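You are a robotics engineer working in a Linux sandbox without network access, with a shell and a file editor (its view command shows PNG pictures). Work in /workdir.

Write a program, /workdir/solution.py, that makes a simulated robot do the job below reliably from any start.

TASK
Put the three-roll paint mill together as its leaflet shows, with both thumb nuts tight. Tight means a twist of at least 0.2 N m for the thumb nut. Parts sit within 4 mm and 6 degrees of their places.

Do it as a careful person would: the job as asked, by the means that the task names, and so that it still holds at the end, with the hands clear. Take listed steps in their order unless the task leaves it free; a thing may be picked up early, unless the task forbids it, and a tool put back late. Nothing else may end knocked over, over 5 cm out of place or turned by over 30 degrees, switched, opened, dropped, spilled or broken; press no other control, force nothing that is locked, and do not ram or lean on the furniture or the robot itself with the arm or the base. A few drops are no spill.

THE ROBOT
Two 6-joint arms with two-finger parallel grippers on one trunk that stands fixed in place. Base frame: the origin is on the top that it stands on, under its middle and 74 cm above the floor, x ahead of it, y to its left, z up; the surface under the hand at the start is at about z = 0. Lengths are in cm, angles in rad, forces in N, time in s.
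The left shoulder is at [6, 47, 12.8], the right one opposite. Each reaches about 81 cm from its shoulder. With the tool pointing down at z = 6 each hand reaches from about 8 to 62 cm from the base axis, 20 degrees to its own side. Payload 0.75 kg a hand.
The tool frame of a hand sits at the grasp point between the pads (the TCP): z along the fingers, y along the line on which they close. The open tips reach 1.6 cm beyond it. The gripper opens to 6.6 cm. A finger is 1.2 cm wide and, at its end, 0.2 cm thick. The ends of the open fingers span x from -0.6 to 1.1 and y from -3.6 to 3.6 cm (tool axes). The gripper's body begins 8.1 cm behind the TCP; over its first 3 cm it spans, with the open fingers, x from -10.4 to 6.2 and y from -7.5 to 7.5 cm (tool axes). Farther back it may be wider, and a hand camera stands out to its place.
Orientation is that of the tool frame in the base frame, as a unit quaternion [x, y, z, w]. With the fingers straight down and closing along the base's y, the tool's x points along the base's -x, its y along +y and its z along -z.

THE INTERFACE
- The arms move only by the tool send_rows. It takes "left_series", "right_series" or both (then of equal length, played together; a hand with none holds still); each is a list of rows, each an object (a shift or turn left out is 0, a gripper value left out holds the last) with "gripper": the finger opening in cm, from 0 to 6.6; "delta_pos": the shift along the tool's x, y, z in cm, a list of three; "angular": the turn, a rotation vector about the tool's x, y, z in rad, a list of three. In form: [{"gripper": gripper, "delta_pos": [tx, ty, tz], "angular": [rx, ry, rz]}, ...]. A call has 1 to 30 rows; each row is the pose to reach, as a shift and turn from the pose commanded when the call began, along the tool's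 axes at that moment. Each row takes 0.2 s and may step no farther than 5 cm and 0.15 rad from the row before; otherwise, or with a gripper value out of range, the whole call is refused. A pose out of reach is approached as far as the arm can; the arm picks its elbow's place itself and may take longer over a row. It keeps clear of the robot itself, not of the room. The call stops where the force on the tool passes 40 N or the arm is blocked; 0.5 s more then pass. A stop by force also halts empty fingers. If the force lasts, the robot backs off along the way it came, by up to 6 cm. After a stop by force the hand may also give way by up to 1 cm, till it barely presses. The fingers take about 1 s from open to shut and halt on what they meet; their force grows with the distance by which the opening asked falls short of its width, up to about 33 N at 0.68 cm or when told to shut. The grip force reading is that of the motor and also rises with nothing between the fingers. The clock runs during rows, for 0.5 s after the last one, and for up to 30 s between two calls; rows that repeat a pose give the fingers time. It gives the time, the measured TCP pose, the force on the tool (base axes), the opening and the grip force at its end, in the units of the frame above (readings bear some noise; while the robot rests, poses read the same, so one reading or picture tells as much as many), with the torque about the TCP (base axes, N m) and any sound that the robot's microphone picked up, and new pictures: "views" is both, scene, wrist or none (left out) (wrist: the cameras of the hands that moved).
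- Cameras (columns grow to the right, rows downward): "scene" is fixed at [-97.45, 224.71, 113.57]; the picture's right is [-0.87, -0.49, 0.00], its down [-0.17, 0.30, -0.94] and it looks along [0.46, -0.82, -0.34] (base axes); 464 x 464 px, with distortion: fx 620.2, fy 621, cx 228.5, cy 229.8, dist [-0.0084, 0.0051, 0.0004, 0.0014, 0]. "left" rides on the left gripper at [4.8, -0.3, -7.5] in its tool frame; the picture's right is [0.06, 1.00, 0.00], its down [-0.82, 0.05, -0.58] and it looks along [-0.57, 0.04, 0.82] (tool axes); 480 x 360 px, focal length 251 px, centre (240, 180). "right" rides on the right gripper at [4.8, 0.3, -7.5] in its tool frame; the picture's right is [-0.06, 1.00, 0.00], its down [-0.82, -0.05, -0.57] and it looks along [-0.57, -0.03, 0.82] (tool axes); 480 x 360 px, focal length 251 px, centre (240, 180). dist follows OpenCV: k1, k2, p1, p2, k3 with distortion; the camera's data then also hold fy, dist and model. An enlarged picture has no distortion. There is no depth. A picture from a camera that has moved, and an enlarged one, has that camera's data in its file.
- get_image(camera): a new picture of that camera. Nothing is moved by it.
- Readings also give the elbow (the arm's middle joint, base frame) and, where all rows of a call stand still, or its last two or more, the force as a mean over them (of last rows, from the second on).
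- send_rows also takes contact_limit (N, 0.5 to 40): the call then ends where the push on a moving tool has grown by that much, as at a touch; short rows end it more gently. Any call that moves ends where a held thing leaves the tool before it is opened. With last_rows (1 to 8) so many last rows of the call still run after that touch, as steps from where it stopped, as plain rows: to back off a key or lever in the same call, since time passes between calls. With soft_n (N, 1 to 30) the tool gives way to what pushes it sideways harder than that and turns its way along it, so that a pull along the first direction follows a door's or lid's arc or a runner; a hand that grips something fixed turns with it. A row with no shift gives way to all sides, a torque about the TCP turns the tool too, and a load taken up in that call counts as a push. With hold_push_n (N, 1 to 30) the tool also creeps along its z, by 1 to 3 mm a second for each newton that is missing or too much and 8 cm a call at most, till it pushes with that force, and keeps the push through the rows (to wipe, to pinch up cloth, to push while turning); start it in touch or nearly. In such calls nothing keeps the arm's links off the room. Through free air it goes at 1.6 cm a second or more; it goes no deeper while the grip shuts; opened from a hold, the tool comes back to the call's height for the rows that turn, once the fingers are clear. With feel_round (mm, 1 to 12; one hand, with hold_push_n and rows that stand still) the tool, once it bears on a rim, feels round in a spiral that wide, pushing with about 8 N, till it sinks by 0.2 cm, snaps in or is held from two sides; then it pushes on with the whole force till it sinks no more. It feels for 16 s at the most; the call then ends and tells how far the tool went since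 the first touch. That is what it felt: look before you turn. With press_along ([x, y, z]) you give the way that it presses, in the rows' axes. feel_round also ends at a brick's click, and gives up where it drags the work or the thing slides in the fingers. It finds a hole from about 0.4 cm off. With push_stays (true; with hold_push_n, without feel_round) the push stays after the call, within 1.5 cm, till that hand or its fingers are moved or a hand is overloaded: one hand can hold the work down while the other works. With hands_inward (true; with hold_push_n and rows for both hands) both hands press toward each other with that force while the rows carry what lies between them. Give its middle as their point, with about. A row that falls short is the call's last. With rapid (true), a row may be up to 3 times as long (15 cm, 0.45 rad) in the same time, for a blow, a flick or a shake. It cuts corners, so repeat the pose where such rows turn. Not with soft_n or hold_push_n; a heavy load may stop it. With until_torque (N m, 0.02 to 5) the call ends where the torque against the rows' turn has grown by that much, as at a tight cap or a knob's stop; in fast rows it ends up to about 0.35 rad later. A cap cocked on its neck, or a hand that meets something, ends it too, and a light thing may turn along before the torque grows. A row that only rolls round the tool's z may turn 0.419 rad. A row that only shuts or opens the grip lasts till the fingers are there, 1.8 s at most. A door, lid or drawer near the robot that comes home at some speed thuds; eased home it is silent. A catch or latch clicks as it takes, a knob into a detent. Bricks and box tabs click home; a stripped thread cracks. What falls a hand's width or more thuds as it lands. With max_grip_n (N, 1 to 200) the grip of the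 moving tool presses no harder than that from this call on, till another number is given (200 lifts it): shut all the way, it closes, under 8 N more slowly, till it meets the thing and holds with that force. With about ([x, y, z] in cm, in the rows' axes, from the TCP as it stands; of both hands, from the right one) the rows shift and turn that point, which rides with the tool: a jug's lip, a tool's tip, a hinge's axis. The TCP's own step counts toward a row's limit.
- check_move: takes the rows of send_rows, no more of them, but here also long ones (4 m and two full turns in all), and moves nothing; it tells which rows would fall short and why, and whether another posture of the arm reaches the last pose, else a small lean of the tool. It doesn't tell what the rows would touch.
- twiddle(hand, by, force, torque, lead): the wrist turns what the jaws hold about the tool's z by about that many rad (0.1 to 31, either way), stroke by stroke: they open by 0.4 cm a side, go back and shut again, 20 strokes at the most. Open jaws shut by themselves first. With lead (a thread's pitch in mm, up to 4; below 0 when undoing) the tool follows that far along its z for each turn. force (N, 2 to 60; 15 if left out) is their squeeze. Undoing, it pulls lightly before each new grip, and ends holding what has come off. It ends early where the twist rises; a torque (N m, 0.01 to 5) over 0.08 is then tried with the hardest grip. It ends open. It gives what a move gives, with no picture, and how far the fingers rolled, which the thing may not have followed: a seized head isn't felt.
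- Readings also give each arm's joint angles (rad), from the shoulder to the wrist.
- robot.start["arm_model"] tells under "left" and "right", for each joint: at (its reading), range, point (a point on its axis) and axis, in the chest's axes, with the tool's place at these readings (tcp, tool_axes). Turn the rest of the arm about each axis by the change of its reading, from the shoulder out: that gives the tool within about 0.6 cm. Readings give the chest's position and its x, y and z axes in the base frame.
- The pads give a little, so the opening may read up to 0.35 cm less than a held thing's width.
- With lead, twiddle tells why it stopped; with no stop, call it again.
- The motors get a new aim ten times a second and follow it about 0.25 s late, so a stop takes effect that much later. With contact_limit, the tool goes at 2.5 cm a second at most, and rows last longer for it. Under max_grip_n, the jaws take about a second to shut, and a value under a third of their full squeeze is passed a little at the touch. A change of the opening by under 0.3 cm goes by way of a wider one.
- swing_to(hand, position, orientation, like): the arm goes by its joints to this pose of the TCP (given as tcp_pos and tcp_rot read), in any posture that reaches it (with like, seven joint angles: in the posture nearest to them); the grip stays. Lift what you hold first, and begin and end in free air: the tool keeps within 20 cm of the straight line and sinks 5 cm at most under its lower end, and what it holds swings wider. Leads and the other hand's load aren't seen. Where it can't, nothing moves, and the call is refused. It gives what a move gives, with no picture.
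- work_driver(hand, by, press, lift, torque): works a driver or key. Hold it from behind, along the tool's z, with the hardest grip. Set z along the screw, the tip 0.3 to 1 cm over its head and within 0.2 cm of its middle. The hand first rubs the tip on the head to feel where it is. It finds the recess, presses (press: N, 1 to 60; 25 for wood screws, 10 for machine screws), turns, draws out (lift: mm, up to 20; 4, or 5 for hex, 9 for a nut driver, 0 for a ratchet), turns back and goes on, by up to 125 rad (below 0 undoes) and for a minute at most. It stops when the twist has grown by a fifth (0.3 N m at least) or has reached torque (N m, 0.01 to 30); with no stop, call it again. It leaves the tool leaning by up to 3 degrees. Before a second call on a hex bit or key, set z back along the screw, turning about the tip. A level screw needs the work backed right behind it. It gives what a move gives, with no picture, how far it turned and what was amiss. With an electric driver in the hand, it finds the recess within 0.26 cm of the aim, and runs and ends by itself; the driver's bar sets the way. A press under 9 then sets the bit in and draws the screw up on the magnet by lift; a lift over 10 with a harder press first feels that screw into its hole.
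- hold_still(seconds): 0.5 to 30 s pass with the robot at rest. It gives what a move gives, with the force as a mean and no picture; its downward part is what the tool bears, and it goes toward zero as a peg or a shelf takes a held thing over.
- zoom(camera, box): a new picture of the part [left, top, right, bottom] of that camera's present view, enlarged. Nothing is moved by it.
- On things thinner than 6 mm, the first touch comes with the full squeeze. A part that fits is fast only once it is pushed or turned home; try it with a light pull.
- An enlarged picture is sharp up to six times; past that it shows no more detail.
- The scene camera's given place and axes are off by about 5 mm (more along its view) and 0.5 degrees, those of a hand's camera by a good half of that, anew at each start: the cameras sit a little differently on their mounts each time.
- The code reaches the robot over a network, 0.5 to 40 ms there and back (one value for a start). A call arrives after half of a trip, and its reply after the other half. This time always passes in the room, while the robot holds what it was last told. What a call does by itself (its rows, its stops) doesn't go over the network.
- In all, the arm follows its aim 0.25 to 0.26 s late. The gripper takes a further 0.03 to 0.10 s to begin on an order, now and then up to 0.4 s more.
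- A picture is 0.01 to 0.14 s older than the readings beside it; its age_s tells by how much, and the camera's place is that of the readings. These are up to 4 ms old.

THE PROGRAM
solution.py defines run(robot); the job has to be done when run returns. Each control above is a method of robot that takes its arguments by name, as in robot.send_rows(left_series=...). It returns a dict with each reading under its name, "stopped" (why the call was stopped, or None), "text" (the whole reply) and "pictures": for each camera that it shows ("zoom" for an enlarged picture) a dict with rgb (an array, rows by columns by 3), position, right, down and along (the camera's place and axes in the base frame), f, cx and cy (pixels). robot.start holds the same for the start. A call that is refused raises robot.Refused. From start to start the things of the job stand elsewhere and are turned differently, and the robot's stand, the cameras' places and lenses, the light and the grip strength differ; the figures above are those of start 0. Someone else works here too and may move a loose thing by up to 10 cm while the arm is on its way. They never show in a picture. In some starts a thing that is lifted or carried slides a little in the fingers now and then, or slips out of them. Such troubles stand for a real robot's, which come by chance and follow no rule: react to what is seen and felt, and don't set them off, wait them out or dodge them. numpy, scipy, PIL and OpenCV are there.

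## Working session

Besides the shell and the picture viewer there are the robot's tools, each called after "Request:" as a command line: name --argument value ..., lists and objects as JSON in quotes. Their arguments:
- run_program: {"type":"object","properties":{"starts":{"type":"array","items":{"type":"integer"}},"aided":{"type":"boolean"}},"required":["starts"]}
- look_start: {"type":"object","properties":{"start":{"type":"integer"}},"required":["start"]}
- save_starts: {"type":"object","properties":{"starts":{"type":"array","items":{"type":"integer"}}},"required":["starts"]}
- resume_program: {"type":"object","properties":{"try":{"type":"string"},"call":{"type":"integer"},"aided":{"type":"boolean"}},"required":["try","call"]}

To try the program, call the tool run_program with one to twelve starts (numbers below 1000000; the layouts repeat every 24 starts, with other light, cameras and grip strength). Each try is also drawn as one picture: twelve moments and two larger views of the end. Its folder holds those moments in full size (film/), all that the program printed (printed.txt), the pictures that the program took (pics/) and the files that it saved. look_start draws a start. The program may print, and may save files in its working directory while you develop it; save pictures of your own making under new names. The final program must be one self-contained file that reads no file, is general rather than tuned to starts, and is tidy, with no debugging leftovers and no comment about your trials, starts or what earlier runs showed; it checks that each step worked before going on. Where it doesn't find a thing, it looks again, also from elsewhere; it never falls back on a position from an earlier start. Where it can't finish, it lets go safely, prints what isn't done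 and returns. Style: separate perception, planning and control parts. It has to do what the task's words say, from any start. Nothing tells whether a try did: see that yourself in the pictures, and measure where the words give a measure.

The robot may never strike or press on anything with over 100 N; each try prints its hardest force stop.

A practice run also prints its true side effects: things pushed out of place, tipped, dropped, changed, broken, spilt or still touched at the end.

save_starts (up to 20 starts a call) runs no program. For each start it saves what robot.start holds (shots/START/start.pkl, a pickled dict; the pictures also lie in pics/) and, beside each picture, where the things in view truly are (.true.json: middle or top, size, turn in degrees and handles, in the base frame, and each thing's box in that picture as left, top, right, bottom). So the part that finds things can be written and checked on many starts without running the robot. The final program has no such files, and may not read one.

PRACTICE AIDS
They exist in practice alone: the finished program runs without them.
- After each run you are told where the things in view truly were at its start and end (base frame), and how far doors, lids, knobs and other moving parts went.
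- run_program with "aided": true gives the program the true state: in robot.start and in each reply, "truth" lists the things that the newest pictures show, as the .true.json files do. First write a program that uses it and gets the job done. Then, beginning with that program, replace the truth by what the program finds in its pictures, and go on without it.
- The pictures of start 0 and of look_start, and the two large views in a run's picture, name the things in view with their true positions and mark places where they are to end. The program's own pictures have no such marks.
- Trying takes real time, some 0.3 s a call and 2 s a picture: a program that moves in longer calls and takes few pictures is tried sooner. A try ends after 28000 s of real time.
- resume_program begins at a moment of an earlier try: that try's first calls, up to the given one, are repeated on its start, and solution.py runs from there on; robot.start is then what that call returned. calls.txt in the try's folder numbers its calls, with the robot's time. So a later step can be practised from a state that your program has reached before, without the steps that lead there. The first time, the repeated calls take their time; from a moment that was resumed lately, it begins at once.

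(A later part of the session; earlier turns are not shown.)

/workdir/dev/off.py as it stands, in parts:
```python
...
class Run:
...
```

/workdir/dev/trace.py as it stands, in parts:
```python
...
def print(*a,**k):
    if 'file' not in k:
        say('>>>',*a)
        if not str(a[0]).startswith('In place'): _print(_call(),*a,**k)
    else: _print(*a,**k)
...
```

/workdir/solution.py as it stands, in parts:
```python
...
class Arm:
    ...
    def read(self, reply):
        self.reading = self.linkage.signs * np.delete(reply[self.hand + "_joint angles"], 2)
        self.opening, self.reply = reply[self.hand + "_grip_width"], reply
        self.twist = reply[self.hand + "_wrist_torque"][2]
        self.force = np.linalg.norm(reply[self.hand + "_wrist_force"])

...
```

```bash
cd /workdir; cat src/i_hands.py
```

```text
# ======================================================================================
# Control: taking parts and putting them in place
# ======================================================================================

SLIDE, FAR_SLIDE = spread((0.25, 0.05, 0.25), (1, 4, 1)), spread((0.7, 0.1, 0.7), (5, 6, 5))
PUSH = 0.55


def rubbing(inner, outer, turns=3):
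    """Points of a flat spiral from one radius to another."""
    angles = np.arange(12 * turns) * np.pi / 6
    return np.linspace(inner, outer, len(angles))[:, None] * np.column_stack([np.cos(angles), np.sin(angles)])


class Handler(Cell):
    """Takes, carries and puts one part at a time, and checks each of these steps."""

    def joints_at(self, arm, *tools):
        """The joints for the first of these poses that is in reach and has room."""
        room = self.room(arm)
        for tool in tools:
            joints = arm.linkage.solve(tool, 0.03)
            if joints is not None and room(joints) > -0.3:
                return joints
        raise Trouble("the %s hand has no room there" % arm.hand)

    def measure(self, arm, thing, doubt, hidden=None):
        """Fit a part near its place in a close look.  Returns its pose on the bench, None if it is not
        there, and `hidden` if the place can't be seen."""
        shape, place = thing.kind.shape, self.world.place_of(thing)
        sight = arm.look(apply(place, shape.corners))
        camera, _, camera_doubt = self.calibration.expect(sight.camera)
        guess, others = inv(camera) @ place, sight.placed(self.world.scene([thing]))
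        doubt = turned_about_centre(doubt, shape, place) + carry(camera_doubt, inv(guess))
        fit = seek_shape(shape, guess, doubt, sight.views, others)
        agreement, shown = sight.agreement(shape, fit.place, others)
        if fit.score > np.interp(agreement, (-0.2, 0.6), (0.48, 0.25)):
            return camera @ fit.place
        return hidden if shown < 0.2 else None

    def follow_part(self, arm, thing, doubt):
        """Correct a loose part's place from the hand that is on its way to it."""
        place = self.measure(arm, thing, doubt, thing.place)
        if place is None:
            raise Trouble("the %s does not show where it was" % thing.kind.name)
        thing.place = place

    def check_hold(self, arm):
        """Make sure that the part is still between the fingers."""
        if not arm.holds(arm.width):
            raise Trouble("the fingers read %.1f cm, which is not the %s" % (arm.opening, arm.held.kind.name))

    def fit_held(self, arm, doubt, swung=False):
        """See how the part lies in the hand, where it may also have swung far.  doubt is given at the
        fingertips, in the tool's axes.  Returns the sight, and whether the part was made out in it."""
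        self.check_hold(arm)
        sight, mount, shape = arm.look(), self.calibration.mount(arm.hand), arm.held.kind.shape
        tips, others = pose((FINGER_MIDDLE, 0, 1)), sight.placed(self.world.scene())

        def fit_at(pivot, doubt):
            in_hand = tips @ pose(rotation=rot(Y * pivot * DEG)) @ inv(tips) @ arm.in_hand
            return seek_shape(shape, inv(mount) @ in_hand, carry(doubt, inv(in_hand) @ tips), sight.views, others)

        fit = fit_at(0, doubt)
        if swung and fit.score < 0.45:
            slid = max((fit_at(pivot, FAR_SLIDE) for pivot in range(-48, 49, 12)), key=lambda fit: fit.score)
            fit = slid if slid.score > max(0.45, fit.score + 0.15) and slid.count > 0.6 * fit.count else fit
        if fit.score > 0.3:
            arm.in_hand = mount @ fit.place
        return sight, fit.score > 0.3

    def review(self, arm, doubt):
        """See anew where the held part and the frame are."""
        sight, seen = self.fit_held(arm, doubt, swung=True)
        if not seen:
            raise Trouble("the %s does not show in the hand as it was taken" % arm.held.kind.name)
        self.fit_frame(arm, sight, 0.3)

    def take(self, thing, take):
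        arm, grip = take.arm, take.grip
        self.park(arm.other)

        def tool(back=0.0):
            return thing.place @ grip.tool @ pose(-Z * back)

        self.world.tries.append((arm, tool()))
        thing.handled = True
        cramped = Room(self.world, arm, FULL_OPENING, without=[thing]).of_hand(tool(RETREAT)) < 1.0
        arm.grip(take.opening if cramped else FULL_OPENING)
        self.go(arm, self.joints_at(arm, tool(HOVER), tool(RETREAT)))
        self.follow_part(arm, thing, thing.doubt)
        arm.settle(tool(RETREAT), 0.2)
        self.follow_part(arm, thing, thing.doubt / 4)
        arm.settle(tool(RETREAT), 0.2, opening=take.opening)
        for back in (1.8, 0):
            arm.line(tool(back), stride=0.6, pressing=True)
            if gap(arm.tool, tool(back))[0] < 0.9 and arm.force < arm.HELD_BACK:
                arm.settle(tool(back), 0.15, 4)
            if (np.abs((inv(tool(back)) @ arm.tool)[:3, 3]) > (0.6, 0.6, 0.45)).any():
                raise Trouble("the fingers met something on their way to the %s" % thing.kind.name)
        arm.grip(0)
        arm.held, arm.width, thing.held = thing, grip.width, True
        arm.in_hand = shifted(inv(grip.tool), (inv(arm.tool) @ tool())[:3, 3] * (1, 0, 1))
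        self.check_hold(arm)
        self.lift(arm, take.way_out)
        self.calibration.loosen(arm.hand, 0.3 * DEG)
        self.fit_held(arm, spread((0.2, 0.07, 0.2), (1.5, 4, 1.5)), swung=True)

    def lift(self, arm, shifts):
        """Draw the held part out by some shifts.  If it does not come, it is let go where it is."""
        start = arm.tool
        try:
            for shift in shifts:
                arm.line(shifted(start, shift), stride=0.8)
        except Trouble:
            if gap(arm.tool, start)[0] < 1.0:
                self.let_go(arm)
            raise

    def let_go(self, arm):
        """Open the fingers a little, draw them back, and open them fully."""
        thing = arm.held
        thing.place, thing.held, arm.held = arm.tool @ arm.in_hand, False, None
        arm.grip(min(FULL_OPENING, arm.width + RELEASE))
        self.calibration.loosen(arm.hand, 0.3 * DEG)
        self.withdraw(arm)

    def withdraw(self, arm):
        """Back an empty hand out along its fingers, till it has room to open."""
        room, wide = self.room(arm), Room(self.world, arm, FULL_OPENING, beside=arm.other.joints)
        for _ in range(6):
            back = arm.tool @ pose(-2 * Z)
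            joints = arm.linkage.solve(back, 0.02)
            if wide.of_hand(arm.tool) > 2.0 or joints is None or room(joints) < min(-0.3, room(arm.joints) - 0.3):
                break
            arm.line(back)
        if wide.of_hand(arm.tool) < 0.3:
            self.park(arm)
        arm.grip(FULL_OPENING)

    def set_down(self, arm, place):
        """Put the held part on the bench."""
        def tool(height):
            return shifted(place, height * Z) @ inv(arm.in_hand)

        self.world.tries.append((arm, tool(0)))
        self.go(arm, self.joints_at(arm, tool(5), tool(3)))
        self.fit_held(arm, SLIDE, swung=True)
        arm.settle(tool(2), 0.3)
        self.lower(arm, place)
        self.let_go(arm)

    def lower(self, arm, place):
        """Lower the held part toward a pose, and on till it rests."""
        self.feel_in(arm, place, Z, -3, lambda height: 0)
        arm.line(arm.tool)

    def slide(self, arm, place):
        """Slide the held part along its support."""
        arm.settle(shifted(place, SKIM * Z) @ inv(arm.in_hand), 0.15, 3, stride=0.6)
        arm.line(place @ inv(arm.in_hand))
        self.let_go(arm)

    def bring(self, arm, seat):
        """Carry the held part to the start of its way in, and see where the frame is on the way."""
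        kind = arm.held.kind

        def tool(shift):
            return self.calibration.frame() @ shifted(seat, shift) @ inv(arm.in_hand)

        lookouts = kind.detour[:1] or [kind.way_in + height * Z for height in (8, 6, 4, 2, 1)]
        self.go(arm, self.joints_at(arm, *map(tool, lookouts)))
        self.review(arm, SLIDE)
        for shift in kind.detour[1:]:
            arm.line(tool(shift))
        arm.settle(tool(kind.way_in), 0.2)
        self.review(arm, SLIDE)

    def feel_in(self, arm, aim, way, short, rubs):
        """Push the held part lightly along -way till it is `short` of its aim.  Where it is held up,
        rub it round in widening circles, as often as `rubs` allows for the height that is left."""
        across = np.array([X, np.cross(way, X)]) if abs(way[2]) > 0.5 else np.array([Z, np.cross(way, Z)])

        def offset():
            shift = (arm.tool @ arm.in_hand - aim)[:3, 3]
            return shift @ way, across @ shift

        height, spot, bias, stalls = offset()[0], np.zeros(2), np.zeros(2), 0
        while height > short + 0.1 and stalls <= rubs(height):
            sink = max(height - PUSH - 0.08 * stalls, short - (0.2 if short else PUSH))
            rub = rubbing(0.15 * stalls, 0.15 * stalls + 0.25) if stalls else []
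            path = [shifted(aim, (spot + bias + shift) @ across + sink * way) @ inv(arm.in_hand) for shift in (*rub, 0)]
            arm.trace([between(arm.tool, path[0], 0.5)] + path, pressing=True)
            before, (height, aside) = height, offset()
            if np.linalg.norm(aside) > 1.1:
                return
            if stalls and before - height > 0.3 * PUSH:
                self.fit_held(arm, SLIDE / 4)
                (height, spot), bias, stalls = offset(), np.zeros(2), 0
            else:
                stalls += before - height < 0.2 * PUSH or stalls > 0
                bias = (bias + 0.6 * (spot - aside)).clip(-0.35 - 0.15 * stalls, 0.35 + 0.15 * stalls)

    def misfit(self, kind, place, seat):
        """How far a part is from a seat: along its way in, across it, and by what angle."""
        local = inv(self.calibration.frame()) @ place
        shift, way = apply(local, kind.shape.centre) - apply(seat, kind.shape.centre), unit(kind.way_in)
        turn = rotvec((inv(seat) @ local)[:3, :3])
        return shift @ way, np.linalg.norm(np.cross(shift, way)), np.linalg.norm(turn * kind.matters)

    def push_home(self, arm, seat, short):
        """Push the held part to its seat, or so far in that it will fall the rest of the way."""
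        kind = arm.held.kind
        if kind.way_in[2] == 0:
            short = -0.35  # its weight does not help it in, so it is pushed till it is felt to stop

        def rubs(height):
            return 0 if height < 0.3 else 1 if height < kind.fall + 0.4 else 3

        for _ in range(3):
            frame = self.calibration.frame()
            way, aim = frame[:3, :3] @ kind.way_in, frame @ seat
            arm.settle(shifted(aim, way) @ inv(arm.in_hand), 0.12)
            for _ in range(2):
                self.feel_in(arm, aim, unit(way), short, rubs)
                self.fit_held(arm, SLIDE / 4)
                left, across, angle = self.misfit(kind, arm.tool @ arm.in_hand, seat)
                if angle < 4 * DEG:
                    break
                arm.line(shifted(aim, (left + 0.3) * unit(way)) @ inv(arm.in_hand))
            if left < kind.fall + 0.4 and across < 0.6 and angle < 6 * DEG:
                return
            arm.line(shifted(arm.tool, way - left * unit(way)), stride=0.8)
            arm.settle(shifted(aim, way) @ inv(arm.in_hand), 0.2)
            self.review(arm, SLIDE)
        raise Trouble("the %s does not go into its place" % kind.name)

    def is_in(self, kind, place, seat, above):
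        left, across, angle = self.misfit(kind, place, seat)
        return -0.35 < left < 0.35 + above and across < 0.4 and angle < 5 * DEG + 0.1 * above

    def sits(self, thing, above=0.0):
        """Look whether a part that was let go is in its seat, or at most so far above it."""
        middle = apply(self.world.place_of(thing), thing.kind.shape.centre)
        arm = nearest(self.arms, middle)
        for spin in (0, 1.3, -1.3):
            if self.visit(arm, middle, 20, spin):
                self.fit_frame(arm, arm.look(), 0.3)
                place = self.measure(arm, thing, spread((0.3, 0.3, 0.3 + above / 2), 3))
                if place is not None:
                    thing.place = place
                    if self.is_in(thing.kind, place, thing.seat, above):
                        return True
        return False
```

```bash
cd /workdir; grep -nE "truth|pickle|open\(|import |print\(|start [0-9]|run [0-9]|TODO|XXX|debug|trial" solution.py; awk 'length>120' solution.py | wc -l; python3 -m pyflakes solution.py 2>&1 | head; python3 - <<'E'
import ast,re,collections
s=open('solution.py').read(); t=ast.parse(s)
names=collections.Counter(re.findall(r'[A-Za-z_]\w*',s))
for n in ast.walk(t):
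    if isinstance(n,(ast.FunctionDef,ast.ClassDef)) and names[n.name]<2: print('unused def',n.name)
    if isinstance(n,ast.Name) and isinstance(n.ctx,ast.Store) and names[n.id]<2: print('unused name',n.id,n.lineno)
    if isinstance(n,ast.Attribute) and isinstance(n.ctx,ast.Store) and names[n.attr]<2: print('unused attr',n.attr,n.lineno)
    if isinstance(n,ast.FunctionDef):
        used={m.id for m in ast.walk(n) if isinstance(m,ast.Name)}
        for a in n.args.args:
            if a.arg not in used and a.arg!='self': print('unused arg',n.name,a.arg)
E
```

```text
11:import collections
12:import contextlib
13:import functools
14:import itertools
16:import cv2
17:import numpy as np
18:from scipy import ndimage
19:from scipy.spatial import ConvexHull
20:from scipy.spatial.distance import cdist
21:from scipy.spatial.transform import Rotation
2542:                print("Trouble:", trouble)
2550:            print("In place:", self.pending.pop(0)[0].name)
2576:        print("Giving up:", trouble)
2579:    print("Not done: " + ", ".join(missing) if missing else "The mill is put together and both nuts are tight.")
0
python3.13: No module named pyflakes
unused def __len__
unused def __gt__
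unused def __call__
```

```bash
cd /workdir; cat src/c_parts.py src/h_eyes.py
```

```text
DOWN = np.diag([-1.0, 1.0, -1.0])


SLIDES, LIFTS, MOUNTS = range(3)


class Grip:
    """A way to hold a part.

    tool    the tool's pose in the part's axes
    width   what the fingers hold between them
    use     whether it only slides the part, also lifts it, or also mounts it
    spare   how much wider the fingers may be open
    droop   how far the part's far end may sink
    """

    def __init__(self, tool, width, cost=0.0, use=MOUNTS, spare=2.0, droop=0.0):
        self.tool, self.width, self.cost, self.use, self.spare, self.droop = tool, width, cost, use, spare, droop


def pinch(point, closing, approach, depth, width, lean=0.0, cost=0.0, **more):
    """A grip in which the fingertips reach `depth` past a point, and lean about the line on which they close."""
    axes = np.column_stack([np.cross(closing, approach), closing, approach]) @ rot(Y * lean)
    return Grip(pose(point, axes) @ pose((-FINGER_MIDDLE, 0, depth - FINGERTIP)), width, cost + abs(lean), **more)


class Kind:
    """A kind of part.

    seats     its places in the mill, in the order of the leaflet
    turns     the turns that leave it as it is
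    grips     the ways to hold it
    way_in    from where it is pushed to its seat, in the mill's axes
    fall      how far above its seat it may be let go
    detour    the shifts from its seat by which it comes there, if not from straight above
    rests     lists of the turns in which it can lie on the bench, by rank: it can be mounted from
              those of the first list, and be turned from each rank to the one before
    """

    def __init__(self, name, shape, seats, turns, grips, way_in, fall=0.0, detour=(), rests=([pose()],)):
        self.name, self.shape, self.seats, self.turns, self.grips = name, shape, seats, turns, list(grips)
        self.way_in, self.fall, self.detour, self.rests = np.array(way_in, float), fall, detour, rests
        self.points = shape.wire(0.8)
        self.matters = 1 - np.abs(unit(rotvec(turns[1][:3, :3]))) if len(turns) > 2 else np.ones(3)

    def rank(self, place):
        """The rank of the rest that a pose is nearest to."""
        return np.argmax([max((rest @ turn)[2, :3] @ place[2, :3] for rest in rests for turn in self.turns)
                          for rests in self.rests])

    def upright(self, place):
        """A pose, turned as far as the part stays the same, till its z points up or else toward the robot."""
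        for _ in range(6):
            place = max((place @ turn for turn in self.turns), key=lambda turned: turned[:3, 2] @ (Z - 0.1 * X))
        return place

    def rest_for(self, grip, rank):
        """The rest of a rank in which the tool is most upright with this grip."""
        return min((rest @ turn for rest in self.rests[rank] for turn in self.turns),
                   key=lambda rest: slant(rest @ grip.tool))


def slant(tool):
    """How far the tool's axis is from pointing straight down."""
    return np.arccos(np.clip(-tool[2, 2], -1, 1))


def turns_about(axis, degrees):
    return [pose(rotation=rot(axis * angle * DEG)) for angle in degrees]


SIDES, LEANS = (-1, 1), np.array([0, -15, 15, -30, 30]) * DEG


def roll_grips(left_gear, right_gear, balance):
    """A roll is held round its body.  Where the fingers can't get round that, it is lifted by the
    faces of a gear, or slid by a spindle."""
    for turn, side in itertools.product(turns_about(Y, (0, -15, 15, -30, 30)), SIDES):
        across, down, cost = turn[:3, 0] * side, -turn[:3, 2], 1.5 * abs(turn[0, 2])
        for lean in (0, -15, 15, -28, 28, -38, 38):
            yield pinch(Y * balance, across, down, 0.7, 4.0, lean * DEG, cost)
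        for end, gear in zip(SIDES, (right_gear, left_gear)):
            for lean in LEANS[:3]:
                yield pinch(Y * end * 2.8, across, down, 0.7, 4.0, lean, cost + 1.0, use=LIFTS)
            for aside in (0, -1.2, 1.2) if gear else ():
                yield pinch(apply(turn, (aside, end * 7.135, 0)), Y * side, down, 0.4 if aside else -0.7, 0.79, 0.0,
                            cost + 1.5, use=LIFTS if aside or gear[0] > 2 else SLIDES, spare=1.0, droop=2.0)
            for lean in (15, 30):
                yield pinch(Y * end * (7.135 if gear else 5.95), across, down, 0.5, 2 * gear[0] if gear else 1.2,
                            -lean * side * end * DEG, cost, use=SLIDES)


def comb_grips():
    """Across its bar; on its side from bar to block.  On its back it is held, and else turned, by its middle block."""
    for side, lean in itertools.product(SIDES, LEANS):
        for x in (2.1, -2.05):
            yield pinch((x, 0, 2.25), Y * side, -Z, 0.38, 1.6, lean, 0.5 * (side * x < 0) + 0.6 * (x > 0))
        for x in (-4.1, 0, 4.1):
            yield pinch((x, 0, 2.25), Y * side, -Z, 0.8, 1.6, lean, 0.2 * abs(x), use=LIFTS)
        for flank in SIDES:
            yield pinch((0, 0, 1.3), Z * side, -Y * flank, 0.3, 2.6, lean, use=LIFTS)
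        yield pinch((0, 0, 0.6), Y * side, Z, 0.4, 1.6, lean, use=LIFTS)
    for flank in SIDES:
        for side, angle, y in ((flank, 62, 0.4), (-flank, 54, 0.38)):
            approach = -rot(-X * flank * angle * DEG)[:, 2]
            yield pinch((0, flank * y, 0.6), X * side, approach, 0, 1.11, use=LIFTS, spare=1.4)
        for side, angle in itertools.product(SIDES, (110, 125, 140)):
            approach = -rot(-X * flank * angle * DEG)[:, 2]
            yield pinch((0, 0, 0.8), X * side, approach, 0, 1.11, cost=0.5, use=LIFTS, spare=1.4)


def nut_grips():
    for turn, side, (lean, depth) in itertools.product(
            turns_about(Z, range(0, 360, 30)), SIDES,
            ((0, 0.7), (20, 0.6), (40, 0.5), (52, 0.45), (90, 0.5), (133, 0.05), (142, 0.05), (180, 0.25))):
        if lean % 180 or side > 0:
            yield pinch((0, 0, 1.0), turn[:3, 1], -turn[:3, :3] @ rot(Y * side * lean * DEG)[:, 2], depth, NUT_WIDTH,
                        use=LIFTS if lean else MOUNTS)


def hopper_grips():
    """Across its top, or else by one wall.  It is turned by an end wall."""
    for side, lean in itertools.product(SIDES, LEANS):
        yield pinch((0, side * 1.5, 3.9), X * side, -Z, 0.8, 4.6, lean)
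        for wall in SIDES:
            along, _, up = rot(Y * wall * 0.2).T
            yield pinch((0, wall * 4.23, 3.5), Y * side, -Z, 0.5, 0.24, lean, 1.0)
            yield pinch((wall * 2.08, 0, 3.5), along * side, -up, 0.5, 0.23, lean, 1.0, use=LIFTS, spare=1.4)
            yield pinch((wall * 1.9, 0, 2.0), up * side, -along * wall, 0.7, 4.08, lean, use=LIFTS)
    for side, wall, flank in itertools.product(SIDES, SIDES, SIDES):
        for x, z, angle in ((0.9, 3.6, 40), (0.45, 0.2, 136), (0, 0.3, 180)):
            approach = -rot(Y * flank * angle * DEG)[:, 2]
            yield pinch((-flank * x, wall * 4.23, z), Y * side, approach, 0.4, 0.24, 0.0, 1.0, use=LIFTS, spare=1.4)


def chute_grips():
    for side, lean, wall, x in itertools.product(SIDES, LEANS, SIDES, (-3.8, -6, -1.2)):
        yield pinch((x, wall * 4.36, 0.7), Y * side, -Z, 0.5, 0.28, lean, 0.2 * abs(x + 3.8),
                    use=MOUNTS if x == -3.8 else LIFTS)


def crank_grips():
    """Across its hub, or else by its handle.  On its side it is turned by that on to the hub's inner face."""
    for side in SIDES:
        for lean in LEANS[:3]:
            yield pinch((0, -1.0, 0), X * side, -Z, 0.6, 2.2, lean, 0.5 * (side < 0))
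        for angle in (40, 48, 90):
            yield pinch((0, -1.25, 0), X * side, -rot(X * angle * DEG)[:, 2], 0.55, 2.2, 0.0, 0.8,
                        use=MOUNTS if angle < 90 else LIFTS)
        for flank, angle in itertools.product(SIDES, (38, 52, 90)):
            approach = rot(Z * flank * angle * DEG)[:, 1]
            yield pinch((0, -2.0, -4.43), Z * side, approach, 0.25 if angle < 90 else 0.45, 1.54, use=LIFTS, spare=1.4)
        for turn in turns_about(Y, (0, 45, 90, 135)):
            yield pinch((0, -3.0, -4.43), turn[:3, 2] * side, Y, 0.6, 1.54, cost=0.3, use=LIFTS)


def roll_kind(name, left_gear, right_gear, slot, balance):
    return Kind(name, roll_shape(left_gear, right_gear), [pose((slot * PITCH, 0, ROLL_HEIGHT))],
                turns_about(Y, (0, -15, 15, -30, 30)), roll_grips(left_gear, right_gear, balance), (0, 0, 6.2), 1.9)


TWO_GEAR_ROLL = roll_kind("two-gear roll", (2.72, BLACK), (1.46, BRASS), 0, 0.4)
BRASS_GEAR_ROLL = roll_kind("brass-gear roll", None, (2.72, BRASS), 1, -0.7)
BLACK_GEAR_ROLL = roll_kind("black-gear roll", (1.46, BLACK), None, -1, 0.3)
COMB = Kind("bearing comb", comb_shape(), [pose((0, y, COMB_TOP - 2.6)) for y in (COMB_Y, -COMB_Y)], [pose()],
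            comb_grips(), (0, 0, 2.6), 0.5, rests=([pose()], turns_about(X, (90, -90)), turns_about(Y, [-172.5])))
NUT = Kind("thumb nut", nut_shape(), [pose((STUD_X, y, COMB_TOP)) for y in (COMB_Y, -COMB_Y)],
           turns_about(Z, range(0, 360, 30)), nut_grips(), (0, 0, 2.5),
           rests=[turns_about(Y, [angle]) for angle in (0, 90, 180)])
HOPPER = Kind("hopper", hopper_shape(), [pose((PIN_X, 0, COMB_TOP - 1.14))], turns_about(Z, (0, 180)),
              hopper_grips(), (0, 0, 2.0), rests=[turns_about(Y, [angle]) for angle in (0, 78.5, 180)])
CHUTE = Kind("apron chute", chute_shape(), [pose(CHUTE_PIN, rot(-Y * CHUTE_SLOPE))], [pose()],
             chute_grips(), (0, 0, 3.3))
CRANK = Kind("crank", crank_shape(), [pose(DRIVE)], [pose()], crank_grips(), (0, -2.9, 0),
             detour=[(0, 5, 10), (0, -4.4, 10), (0, -4.4, 0)], rests=(turns_about(X, [-87]), turns_about(Y, (86, -86))))
ROLLS = [TWO_GEAR_ROLL, BRASS_GEAR_ROLL, BLACK_GEAR_ROLL]
LEAFLET_ORDER = [*ROLLS, COMB, NUT, HOPPER, CHUTE, CRANK]

# What else the arms must keep off: the robot's own mast and arm bases, and, in the mill's axes, the
# walls of the room's corner and the rear of the next work place.
TRUNK = Shape([Cylinder(2, 0, 8.5, 4.7, BLACK),
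               Polyhedron([(x + dx, y, z) for x, z in ((0, 8), (-16, 60)) for dx in (-2.5, 2.5) for y in (-2.5, 2.5)],
                          BLACK)])
ARM_BASE = Shape([Cylinder(2, -12.8, -11.8, 10.5, BLACK), Cylinder(2, -11.8, 4, 6.8, BLACK),
                  box((-19, 0), (-5.5, 5.5), (-12.8, -4.5), BLACK)])
WALLS = Shape([box((-200, 200), (-100, -60.5), (0, 200), TABLE), box((43, 100), (-200, 200), (0, 200), TABLE),
               prism(1, 36, 200, [(16.7, 0), (30, 26.5), (43, 26.5), (43, 0)], TABLE)])

# The leaflet leans back from its foot, which runs along y, and stands on a flap.
BOARD = Shape([prism(1, -21, 21, [(0, 0), (13.3, 26.5), (13.6, 26.5), (0.3, 0)], PAPER)])
LEAFLET = Shape([prism(1, -21, 21, [(0, 0), (13.3, 26.5), (19.3, 0)], PAPER)])
CRANK_ON_POST = Shape(CRANK.shape.solids + POST.solids)
# ======================================================================================
# Control: looking
# ======================================================================================

BENCH = ((0, 72), (-66, 42))
STRAY = ((-12, 72), (-66, 52))  # where a part that has fallen may get to


class Cell:
    """Both arms and what is known of the bench: moves that keep off things, and looks."""

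    def __init__(self, robot):
        self.robot, self.calibration = robot, Calibration(robot.start, ("left", "right"))
        self.world = World(self.calibration)
        self.left, self.right = self.arms = [Arm(robot, hand, self.calibration) for hand in ("left", "right")]
        self.left.other, self.right.other = self.right, self.left

    def room(self, arm, without=()):
        return Room(self.world, arm, load=arm.load_points(), without=without, beside=arm.other.joints)

    def go(self, arm, joints):
        route = plan_route(self.room(arm), arm.joints, joints)
        if route is None:
            raise Trouble("there is no free way for the %s arm" % arm.hand)
        arm.travel(route, 3.0 if arm.held else 4.5)

    def park(self, arm):
        if np.abs(arm.parking - arm.joints).max() > 0.15:
            self.go(arm, arm.parking)

    def visit(self, arm, point, distance, spin=0.0, lean=0.0):
        """Bring an arm's camera to look at a point.  Returns whether it can."""
        self.park(arm.other)
        joints = plan_viewpoint(self.room(arm), self.calibration.mount(arm.hand), np.array(point), distance, spin, lean)
        if joints is not None:
            self.go(arm, joints)
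        return joints is not None

    def fit_fingers(self, arm):
        """Learn from the fingertips in a picture where the camera sits.  Returns whether they were seen."""
        fingers = finger_shape(round(arm.opening, 1))
        sight = arm.look(apply(arm.tool, fingers.corners[fingers.corners[:, 2] > 0] * (1, 1.4, 1)), masked=False)

        def sighting(state):
            return inv(self.calibration.mount(arm.hand, state))

        guess, _, doubt = self.calibration.expect(sighting)
        shifts = 0.6 * np.array(list(itertools.product(range(-1, 2), range(-1, 2), range(-2, 3))))
        fit = max((fit_shape(fingers, guess, doubt, sight.views, (), shifted(guess, shift), (14, 8, 4, 3))
                   for shift in shifts), key=lambda fit: fit.score)
        if fit.score < 0.82:
            return False
        self.calibration.learn(sighting, fit)
        return True

    def fit_frame(self, arm, sight, least=0.45, seen_at=None):
        """Learn the arm's errors from a sight of the frame.  Returns whether the frame was seen."""
        def sighting(state):
            return inv(sight.camera(state)) @ self.calibration.frame(state)

        self.calibration.loosen(arm.hand, Calibration.DRIFT)
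        guess, _, doubt = self.calibration.expect(sighting)
        others = sight.placed(self.world.scene([FRAME]) + arm.load_scene())
        if seen_at is None:
            fit = seek_shape(FRAME, guess, doubt, sight.views, others)
        else:
            fit = fit_shape(FRAME, guess, doubt, sight.views, others, inv(sight.camera()) @ seen_at)
        if fit.score > least and fit.count > 55:
            self.calibration.learn(sighting, fit)
            return True
        return False

    def find_frame(self, arm):
        """Look for the frame, first in the middle of the bench."""
        for y, x, spin in itertools.product((-5, -20, 10), (32, 20), (0, 1.2)):
            point = apply(self.calibration.frame(), (0, 0, 0)) if self.world.frame_found else (x, y, 0)
            if self.visit(arm, point, 36, spin):
                sight = arm.look()
                finding = FRAME_PATTERN.search([sight], ((10, 56), (-35, 25)), self.world.robot)
                if finding:
                    if not self.world.frame_found:
                        self.calibration.place_frame(finding.place)
                    if self.fit_frame(arm, sight, seen_at=finding.place):
                        self.world.frame_found = True
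                        return
        raise Trouble("the %s camera does not find the frame" % arm.hand)

    def calibrate(self, arm):
        """Look at the frame from several postures.  Returns the sights."""
        fingers_seen = self.fit_fingers(arm)
        self.find_frame(arm)
        sights = []
        for spin, lean in ((0, 0), (1.6, 0.3), (-1.6, 0.3), (0.4, 0.55), (-0.8, -0.3), (2.4, 0), (0, 0.3)):
            if len(sights) < 5 and self.visit(arm, apply(self.calibration.frame(), (0, 0, 5)), 27, spin, lean):
                fingers_seen = fingers_seen or self.fit_fingers(arm)
                sight = arm.look()
                if self.fit_frame(arm, sight):
                    sights.append(sight)
        if len(sights) < 3:
            raise Trouble("the %s camera does not make out the frame" % arm.hand)
        return sights

    def scan(self, spin=0.0):
        """Sights of the whole bench."""
        sights = []
        for row, y in enumerate((29, 10, -9, -28, -45)):
            for x in (-18, 2, 22)[::1 - 2 * (row % 2)]:
                point = apply(self.calibration.frame(), (x, y, 0))
                arm = nearest(self.arms, point)
                if self.visit(arm, point, 38, spin):
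                    sights.append(arm.look())
        return sights

    def search(self, thing, sights, area, hints=(), count=6):
        """Look for a loose part in an area and note its place.  Returns whether it was found."""
        kind, world = thing.kind, self.world
        findings = [PATTERNS[kind].search(sights, area, world.scene([thing] + [POST] * (kind is CRANK)), hints, count)]
        for patterns in (FALLEN_PATTERNS, TUMBLED_PATTERNS):
            if thing.handled and kind in patterns:
                findings.append(patterns[kind].search(sights, area, world.scene([thing]), hints, 8))
        finding = max(filter(None, findings), default=None)
        if finding:
            thing.place, thing.doubt = world.grounded(kind, kind.upright(finding.place)), finding.pattern.doubt
            if finding.pattern.shape is CRANK_ON_POST:
                world.fixtures[POST] = finding.place
        return bool(finding)

    def survey(self, sights, handled=False):
        """Find the leaflet, the loose parts, the rack and the clutter anew, in sights of the whole bench."""
        world = self.world
        sights = [sight for arm in self.arms for sight in arm.balance([s for s in sights if s.hand == arm.hand])]
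        world.things = [thing for thing in world.things if thing not in world.loose()]
        board = BOARD_PATTERN.search(sights, ((40, 85), BENCH[1]), world.scene([LEAFLET]), count=1)
        if board:
            world.fixtures[LEAFLET] = board.place
        for kind in PATTERNS:
            for _ in range(len(kind.seats) - sum(thing.kind is kind for thing in world.things)):
                thing = Thing(kind, None, handled)
                if self.search(thing, sights, STRAY if handled else BENCH):
                    world.things.append(thing)
        rack = RACK_PATTERN.search(sights, BENCH, world.scene([RACK]), count=2)
        if rack:
            world.fixtures[RACK] = rack.place
        world.clutter = Clutter(sights, BENCH, world.scene())

    def refind(self, thing, sights, reach):
        """Look for a loose part round the place where it was, and in the seats that it may have fallen
        into from there.  Returns whether it was found."""
        kind, frame = thing.kind, self.calibration.frame()
        seats = [frame @ shifted(seat, left * unit(kind.way_in)) for seat in kind.seats for left in (0.1, 0.7)
                 if thing.handled and not self.world.seated_at(seat)]
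        hints = [thing.place] + [seat for seat in seats if np.linalg.norm((seat - thing.place)[:2, 3]) < 5]
        return self.search(thing, sights, around(thing.centre, reach), hints, 3)

    def locate(self, thing, again=True):
        """Take a nearer look at a loose part and its neighbours.  If it has been moved, look round for it,
        and then look at it once more where it is."""
        arm, expected, sights = nearest(self.arms, thing.centre), thing.centre, []
        for distance, spin in ((24, 0), (24, 1.3), (36, -1.3), (36, 0.6)):
            if self.visit(arm, expected, distance, spin):
                sights.append(arm.look(apply(thing.place, thing.kind.shape.corners)))
            if len(sights) > 1 and self.refind(thing, sights[-2:], 16):
                break
        else:
            self.world.things.remove(thing)
            raise Trouble("the %s is not where it was" % thing.kind.name)
        for other in self.world.loose():
            if other is not thing and np.linalg.norm(other.centre - thing.centre) < 16:
                self.refind(other, sights[-2:], 14)
        if again and np.linalg.norm((thing.centre - expected)[:2]) > 4:
            self.locate(thing, again=False)
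```

Request:
run_program --starts '[1000,1001,1002,1003]'

```text
start 1000: the program ran to its end; ended at 1361 s after 817 calls; force stops 0; side effects: none; picture: runs/061_start1000/film.png
truly, at the start (base frame, cm): two-gear roll middle [34.9, 17.5, 3.4], turned -90.0 degrees; brass-gear roll middle [17.8, 15.3, 2.3], turned -165.0 degrees; black-gear roll middle [42.1, 17.8, 3.4], turned -90.0 degrees; bearing comb middle [52.0, 3.0, 1.9], turned 11.0 degrees; bearing comb middle [17.9, -14.1, 1.9], turned -81.0 degrees; steel hopper middle [39.0, -22.1, 2.0], turned -116.0 degrees; steel apron chute middle [60.8, -40.1, 0.9], turned -163.0 degrees; roll mill crank middle [33.4, -34.0, 5.1], turned 90.0 degrees; thumb nut middle [52.4, -14.8, 0.8], turned 98.0 degrees; thumb nut middle [34.1, -37.8, 0.8], turned -48.0 degrees; piston middle [32.4, 32.5, 4.1], turned -90.0 degrees; palm knob middle [23.9, 34.0, 1.2], turned 90.0 degrees; leaflet middle [65.4, -1.4, 13.3], turned -90.0 degrees; steel barrel middle [33.4, 40.5, 3.1], turned -90.0 degrees
truly, at the end (base frame, cm): two-gear roll middle [33.4, -4.2, 7.3], turned -90.0 degrees; brass-gear roll middle [37.5, -4.7, 7.3], turned -90.0 degrees; black-gear roll middle [29.3, -3.5, 7.3], turned -90.0 degrees; bearing comb middle [33.4, 1.6, 9.8], turned -90.0 degrees; bearing comb middle [33.4, -9.7, 9.8], turned -90.0 degrees; steel hopper middle [35.7, -4.0, 11.5], turned -90.0 degrees; steel apron chute middle [23.4, -3.8, 4.9], turned -90.0 degrees; roll mill crank middle [41.4, -15.2, 5.1], turned 99.0 degrees; thumb nut middle [31.3, 1.6, 11.3], turned 115.0 degrees; thumb nut middle [31.4, -9.6, 11.3], turned 16.0 degrees; steel barrel middle [33.4, 40.5, 3.1], turned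 -90.0 degrees; piston middle [32.4, 32.5, 4.1], turned -90.0 degrees; palm knob middle [23.9, 34.0, 1.2], turned 90.0 degrees; leaflet middle [59.7, 53.0, 13.3], turned -90.0 degrees
In place: two-gear roll
In place: brass-gear roll
In place: black-gear roll
In place: bearing comb
In place: bearing comb
In place: thumb nut
In place: thumb nut
In place: hopper
In place: apron chute
In place: crank
The mill is put together and both nuts are tight.

start 1001: the program ran to its end; ended at 1323 s after 786 calls; force stops 0; side effects: none; picture: runs/061_start1001/film.png
truly, at the start (base frame, cm): two-gear roll middle [42.3, 9.6, 2.3], turned 168.0 degrees; brass-gear roll middle [20.6, 14.8, 2.3], turned -103.0 degrees; black-gear roll middle [51.1, 21.8, 2.0], turned -148.0 degrees; bearing comb middle [15.1, -15.0, 1.9], turned -147.0 degrees; bearing comb middle [54.2, -34.6, 1.9], turned 27.0 degrees; steel hopper middle [42.2, -25.4, 2.0], turned 119.0 degrees; steel apron chute middle [49.7, -48.2, 0.9], turned -18.0 degrees; roll mill crank middle [33.4, -34.0, 5.1], turned 90.0 degrees; thumb nut middle [32.6, -45.7, 0.8], turned -82.0 degrees; thumb nut middle [19.9, -30.2, 0.8], turned 19.0 degrees; piston middle [32.4, 32.5, 4.1], turned -90.0 degrees; leaflet middle [64.3, -6.0, 13.3], turned -90.0 degrees; palm knob middle [23.9, 34.0, 1.2], turned 90.0 degrees
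truly, at the end (base frame, cm): two-gear roll middle [33.4, -4.1, 7.3], turned -90.0 degrees; brass-gear roll middle [37.5, -4.7, 7.3], turned -90.0 degrees; black-gear roll middle [29.3, -3.4, 7.3], turned -90.0 degrees; bearing comb middle [33.4, 1.6, 9.8], turned -90.0 degrees; bearing comb middle [33.4, -9.6, 9.8], turned -90.0 degrees; steel hopper middle [35.7, -4.0, 11.5], turned 90.0 degrees; steel apron chute middle [23.4, -4.1, 4.9], turned -90.0 degrees; roll mill crank middle [41.4, -15.3, 5.1], turned 99.0 degrees; thumb nut middle [31.3, -9.6, 11.3], turned -157.0 degrees; thumb nut middle [31.3, 1.6, 11.3], turned -148.0 degrees; steel barrel middle [33.4, 40.5, 3.1], turned -90.0 degrees; brass screw cap middle [24.4, 41.0, 0.8], turned 90.0 degrees; piston middle [32.4, 32.5, 4.1], turned -90.0 degrees; palm knob middle [23.9, 34.0, 1.2], turned 90.0 degrees; leaflet middle [59.8, 53.0, 13.3], turned -90.0 degrees; brass nozzle middle [23.9, 69.2, 2.9], turned -90.0 degrees
In place: two-gear roll
In place: brass-gear roll
In place: black-gear roll
In place: bearing comb
In place: bearing comb
In place: thumb nut
In place: thumb nut
In place: hopper
In place: apron chute
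In place: crank
The mill is put together and both nuts are tight.

start 1002: the program ran to its end; ended at 1456 s after 900 calls; force stops 0; side effects: none; picture: runs/061_start1002/film.png
truly, at the start (base frame, cm): two-gear roll middle [48.4, -6.0, 2.3], turned -78.0 degrees; brass-gear roll middle [19.2, -6.1, 2.3], turned 93.0 degrees; black-gear roll middle [44.3, 6.3, 2.0], turned 174.0 degrees; bearing comb middle [28.5, -24.1, 1.9], turned 137.0 degrees; bearing comb middle [32.6, -44.4, 1.9], turned -76.0 degrees; steel hopper middle [42.2, -22.5, 2.0], turned -155.0 degrees; steel apron chute middle [55.0, -44.5, 0.9], turned 77.0 degrees; roll mill crank middle [33.4, -34.0, 5.1], turned 90.0 degrees; thumb nut middle [45.8, -40.5, 0.8], turned -16.0 degrees; thumb nut middle [19.5, -39.6, 0.8], turned -92.0 degrees; steel barrel middle [33.4, 40.5, 3.1], turned -90.0 degrees; brass screw cap middle [24.4, 41.0, 0.8], turned 90.0 degrees; piston middle [32.4, 32.5, 4.1], turned -90.0 degrees; palm knob middle [23.9, 34.0, 1.2], turned 90.0 degrees; brass nozzle middle [23.9, 69.2, 2.9], turned -90.0 degrees; leaflet middle [59.8, 53.0, 13.3], turned -90.0 degrees
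truly, at the end (base frame, cm): two-gear roll middle [33.4, -3.9, 7.3], turned -90.0 degrees; brass-gear roll middle [37.5, -4.6, 7.3], turned -90.0 degrees; black-gear roll middle [29.3, -3.4, 7.3], turned -90.0 degrees; bearing comb middle [33.4, 1.7, 9.8], turned -90.0 degrees; bearing comb middle [33.4, -9.7, 9.8], turned -90.0 degrees; steel hopper middle [35.7, -4.0, 11.5], turned -90.0 degrees; steel apron chute middle [23.4, -4.2, 4.9], turned -90.0 degrees; roll mill crank middle [41.4, -15.2, 5.1], turned 100.0 degrees; thumb nut middle [31.3, -9.6, 11.3], turned -70.0 degrees; thumb nut middle [31.3, 1.6, 11.3], turned -4.0 degrees; steel barrel middle [33.4, 40.5, 3.1], turned -90.0 degrees; brass screw cap middle [24.4, 41.0, 0.8], turned 90.0 degrees; piston middle [32.4, 32.5, 4.1], turned -90.0 degrees; leaflet middle [59.8, 53.0, 13.3], turned -90.0 degrees; brass nozzle middle [23.9, 69.2, 2.9], turned -90.0 degrees; yoke middle [33.4, 72.8, 1.6], turned -90.0 degrees
In place: two-gear roll
In place: brass-gear roll
In place: black-gear roll
In place: bearing comb
In place: bearing comb
In place: thumb nut
In place: thumb nut
In place: hopper
In place: apron chute
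In place: crank
The mill is put together and both nuts are tight.

start 1003: the program ran to its end; ended at 1396 s after 837 calls; force stops 0; side effects: none; picture: runs/061_start1003/film.png
truly, at the start (base frame, cm): two-gear roll middle [12.6, 15.6, 2.3], turned -136.0 degrees; brass-gear roll middle [27.7, 17.0, 3.4], turned -90.0 degrees; black-gear roll middle [42.2, 26.9, 2.0], turned -129.0 degrees; bearing comb middle [48.1, 6.5, 1.9], turned -7.0 degrees; bearing comb middle [21.5, -16.4, 1.9], turned -149.0 degrees; steel hopper middle [42.9, -24.8, 2.0], turned -77.0 degrees; steel apron chute middle [38.7, -49.1, 0.9], turned -8.0 degrees; roll mill crank middle [33.4, -34.0, 5.1], turned 90.0 degrees; thumb nut middle [36.2, -38.2, 0.8], turned 10.0 degrees; thumb nut middle [49.8, -25.1, 0.8], turned -99.0 degrees; piston middle [32.4, 32.5, 4.1], turned -90.0 degrees; leaflet middle [63.7, -9.2, 13.3], turned -87.0 degrees; steel barrel middle [33.4, 40.5, 3.1], turned -90.0 degrees
truly, at the end (base frame, cm): two-gear roll middle [33.4, -4.2, 7.3], turned -90.0 degrees; brass-gear roll middle [37.5, -4.6, 7.3], turned -90.0 degrees; black-gear roll middle [29.3, -3.6, 7.3], turned -90.0 degrees; bearing comb middle [33.4, 1.5, 9.8], turned -90.0 degrees; bearing comb middle [33.5, -9.6, 9.8], turned -90.0 degrees; steel hopper middle [35.6, -4.0, 11.5], turned 90.0 degrees; steel apron chute middle [23.4, -3.8, 4.9], turned -90.0 degrees; roll mill crank middle [41.4, -15.2, 5.1], turned 102.0 degrees; thumb nut middle [31.4, -9.6, 11.3], turned 39.0 degrees; thumb nut middle [31.3, 1.6, 11.3], turned 32.0 degrees; steel barrel middle [33.4, 40.5, 3.1], turned -90.0 degrees; brass screw cap middle [24.4, 41.0, 0.8],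 turned 90.0 degrees; piston middle [32.4, 32.5, 4.1], turned -90.0 degrees; palm knob middle [23.9, 34.0, 1.2], turned 90.0 degrees; leaflet middle [59.7, 53.0, 13.3], turned -90.0 degrees
In place: two-gear roll
In place: brass-gear roll
In place: black-gear roll
In place: bearing comb
In place: bearing comb
In place: thumb nut
Trouble: stopped in row 2 (right hand): the held thing left the tool
In place: thumb nut
In place: hopper
In place: apron chute
In place: crank
The mill is put together and both nuts are tight.
```

```bash
cd /workdir; python3 - <<'E'
exec(open('/workdir/dev/off.py').read())
for s in (135,140,144,147):
    R=Run('060_start%d'%s)
    seen=[t for _,_,r in R.log for t in r.get('truth') or [] if t['name']=='roll mill crank']
    print(s,seen[0]); print(s,seen[-1])
E
```

```text
135 {'name': 'roll mill crank', 'centre': [33.4, -34.0, 5.1], 'size': [6.4, 2.2, 4.8], 'yaw': 90.0, 'tilt': 90, 'foot_top_z': [1.9, 8.4]}
135 {'name': 'roll mill crank', 'centre': [41.4, -15.3, 5.1], 'size': [6.4, 2.2, 4.8], 'yaw': 89.0, 'tilt': 90, 'foot_top_z': [1.9, 8.4]}
140 {'name': 'roll mill crank', 'centre': [33.4, -34.0, 5.1], 'size': [6.4, 2.2, 4.8], 'yaw': 90.0, 'tilt': 90, 'foot_top_z': [1.9, 8.4]}
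140 {'name': 'roll mill crank', 'centre': [41.4, -15.3, 5.1], 'size': [6.4, 2.2, 4.8], 'yaw': 81.0, 'tilt': 90, 'foot_top_z': [1.9, 8.4]}
144 {'name': 'roll mill crank', 'centre': [33.4, -34.0, 5.1], 'size': [6.4, 2.2, 4.8], 'yaw': 90.0, 'tilt': 90, 'foot_top_z': [1.9, 8.4]}
144 {'name': 'roll mill crank', 'centre': [41.4, -15.2, 5.1], 'size': [6.4, 2.2, 4.8], 'yaw': 101.0, 'tilt': 90, 'foot_top_z': [1.9, 8.4]}
147 {'name': 'roll mill crank', 'centre': [33.4, -34.0, 5.1], 'size': [6.4, 2.2, 4.8], 'yaw': 90.0, 'tilt': 90, 'foot_top_z': [1.9, 8.4]}
147 {'name': 'roll mill crank', 'centre': [41.4, -15.2, 5.1], 'size': [6.4, 2.2, 4.8], 'yaw': 103.0, 'tilt': 90, 'foot_top_z': [1.9, 8.4]}
```

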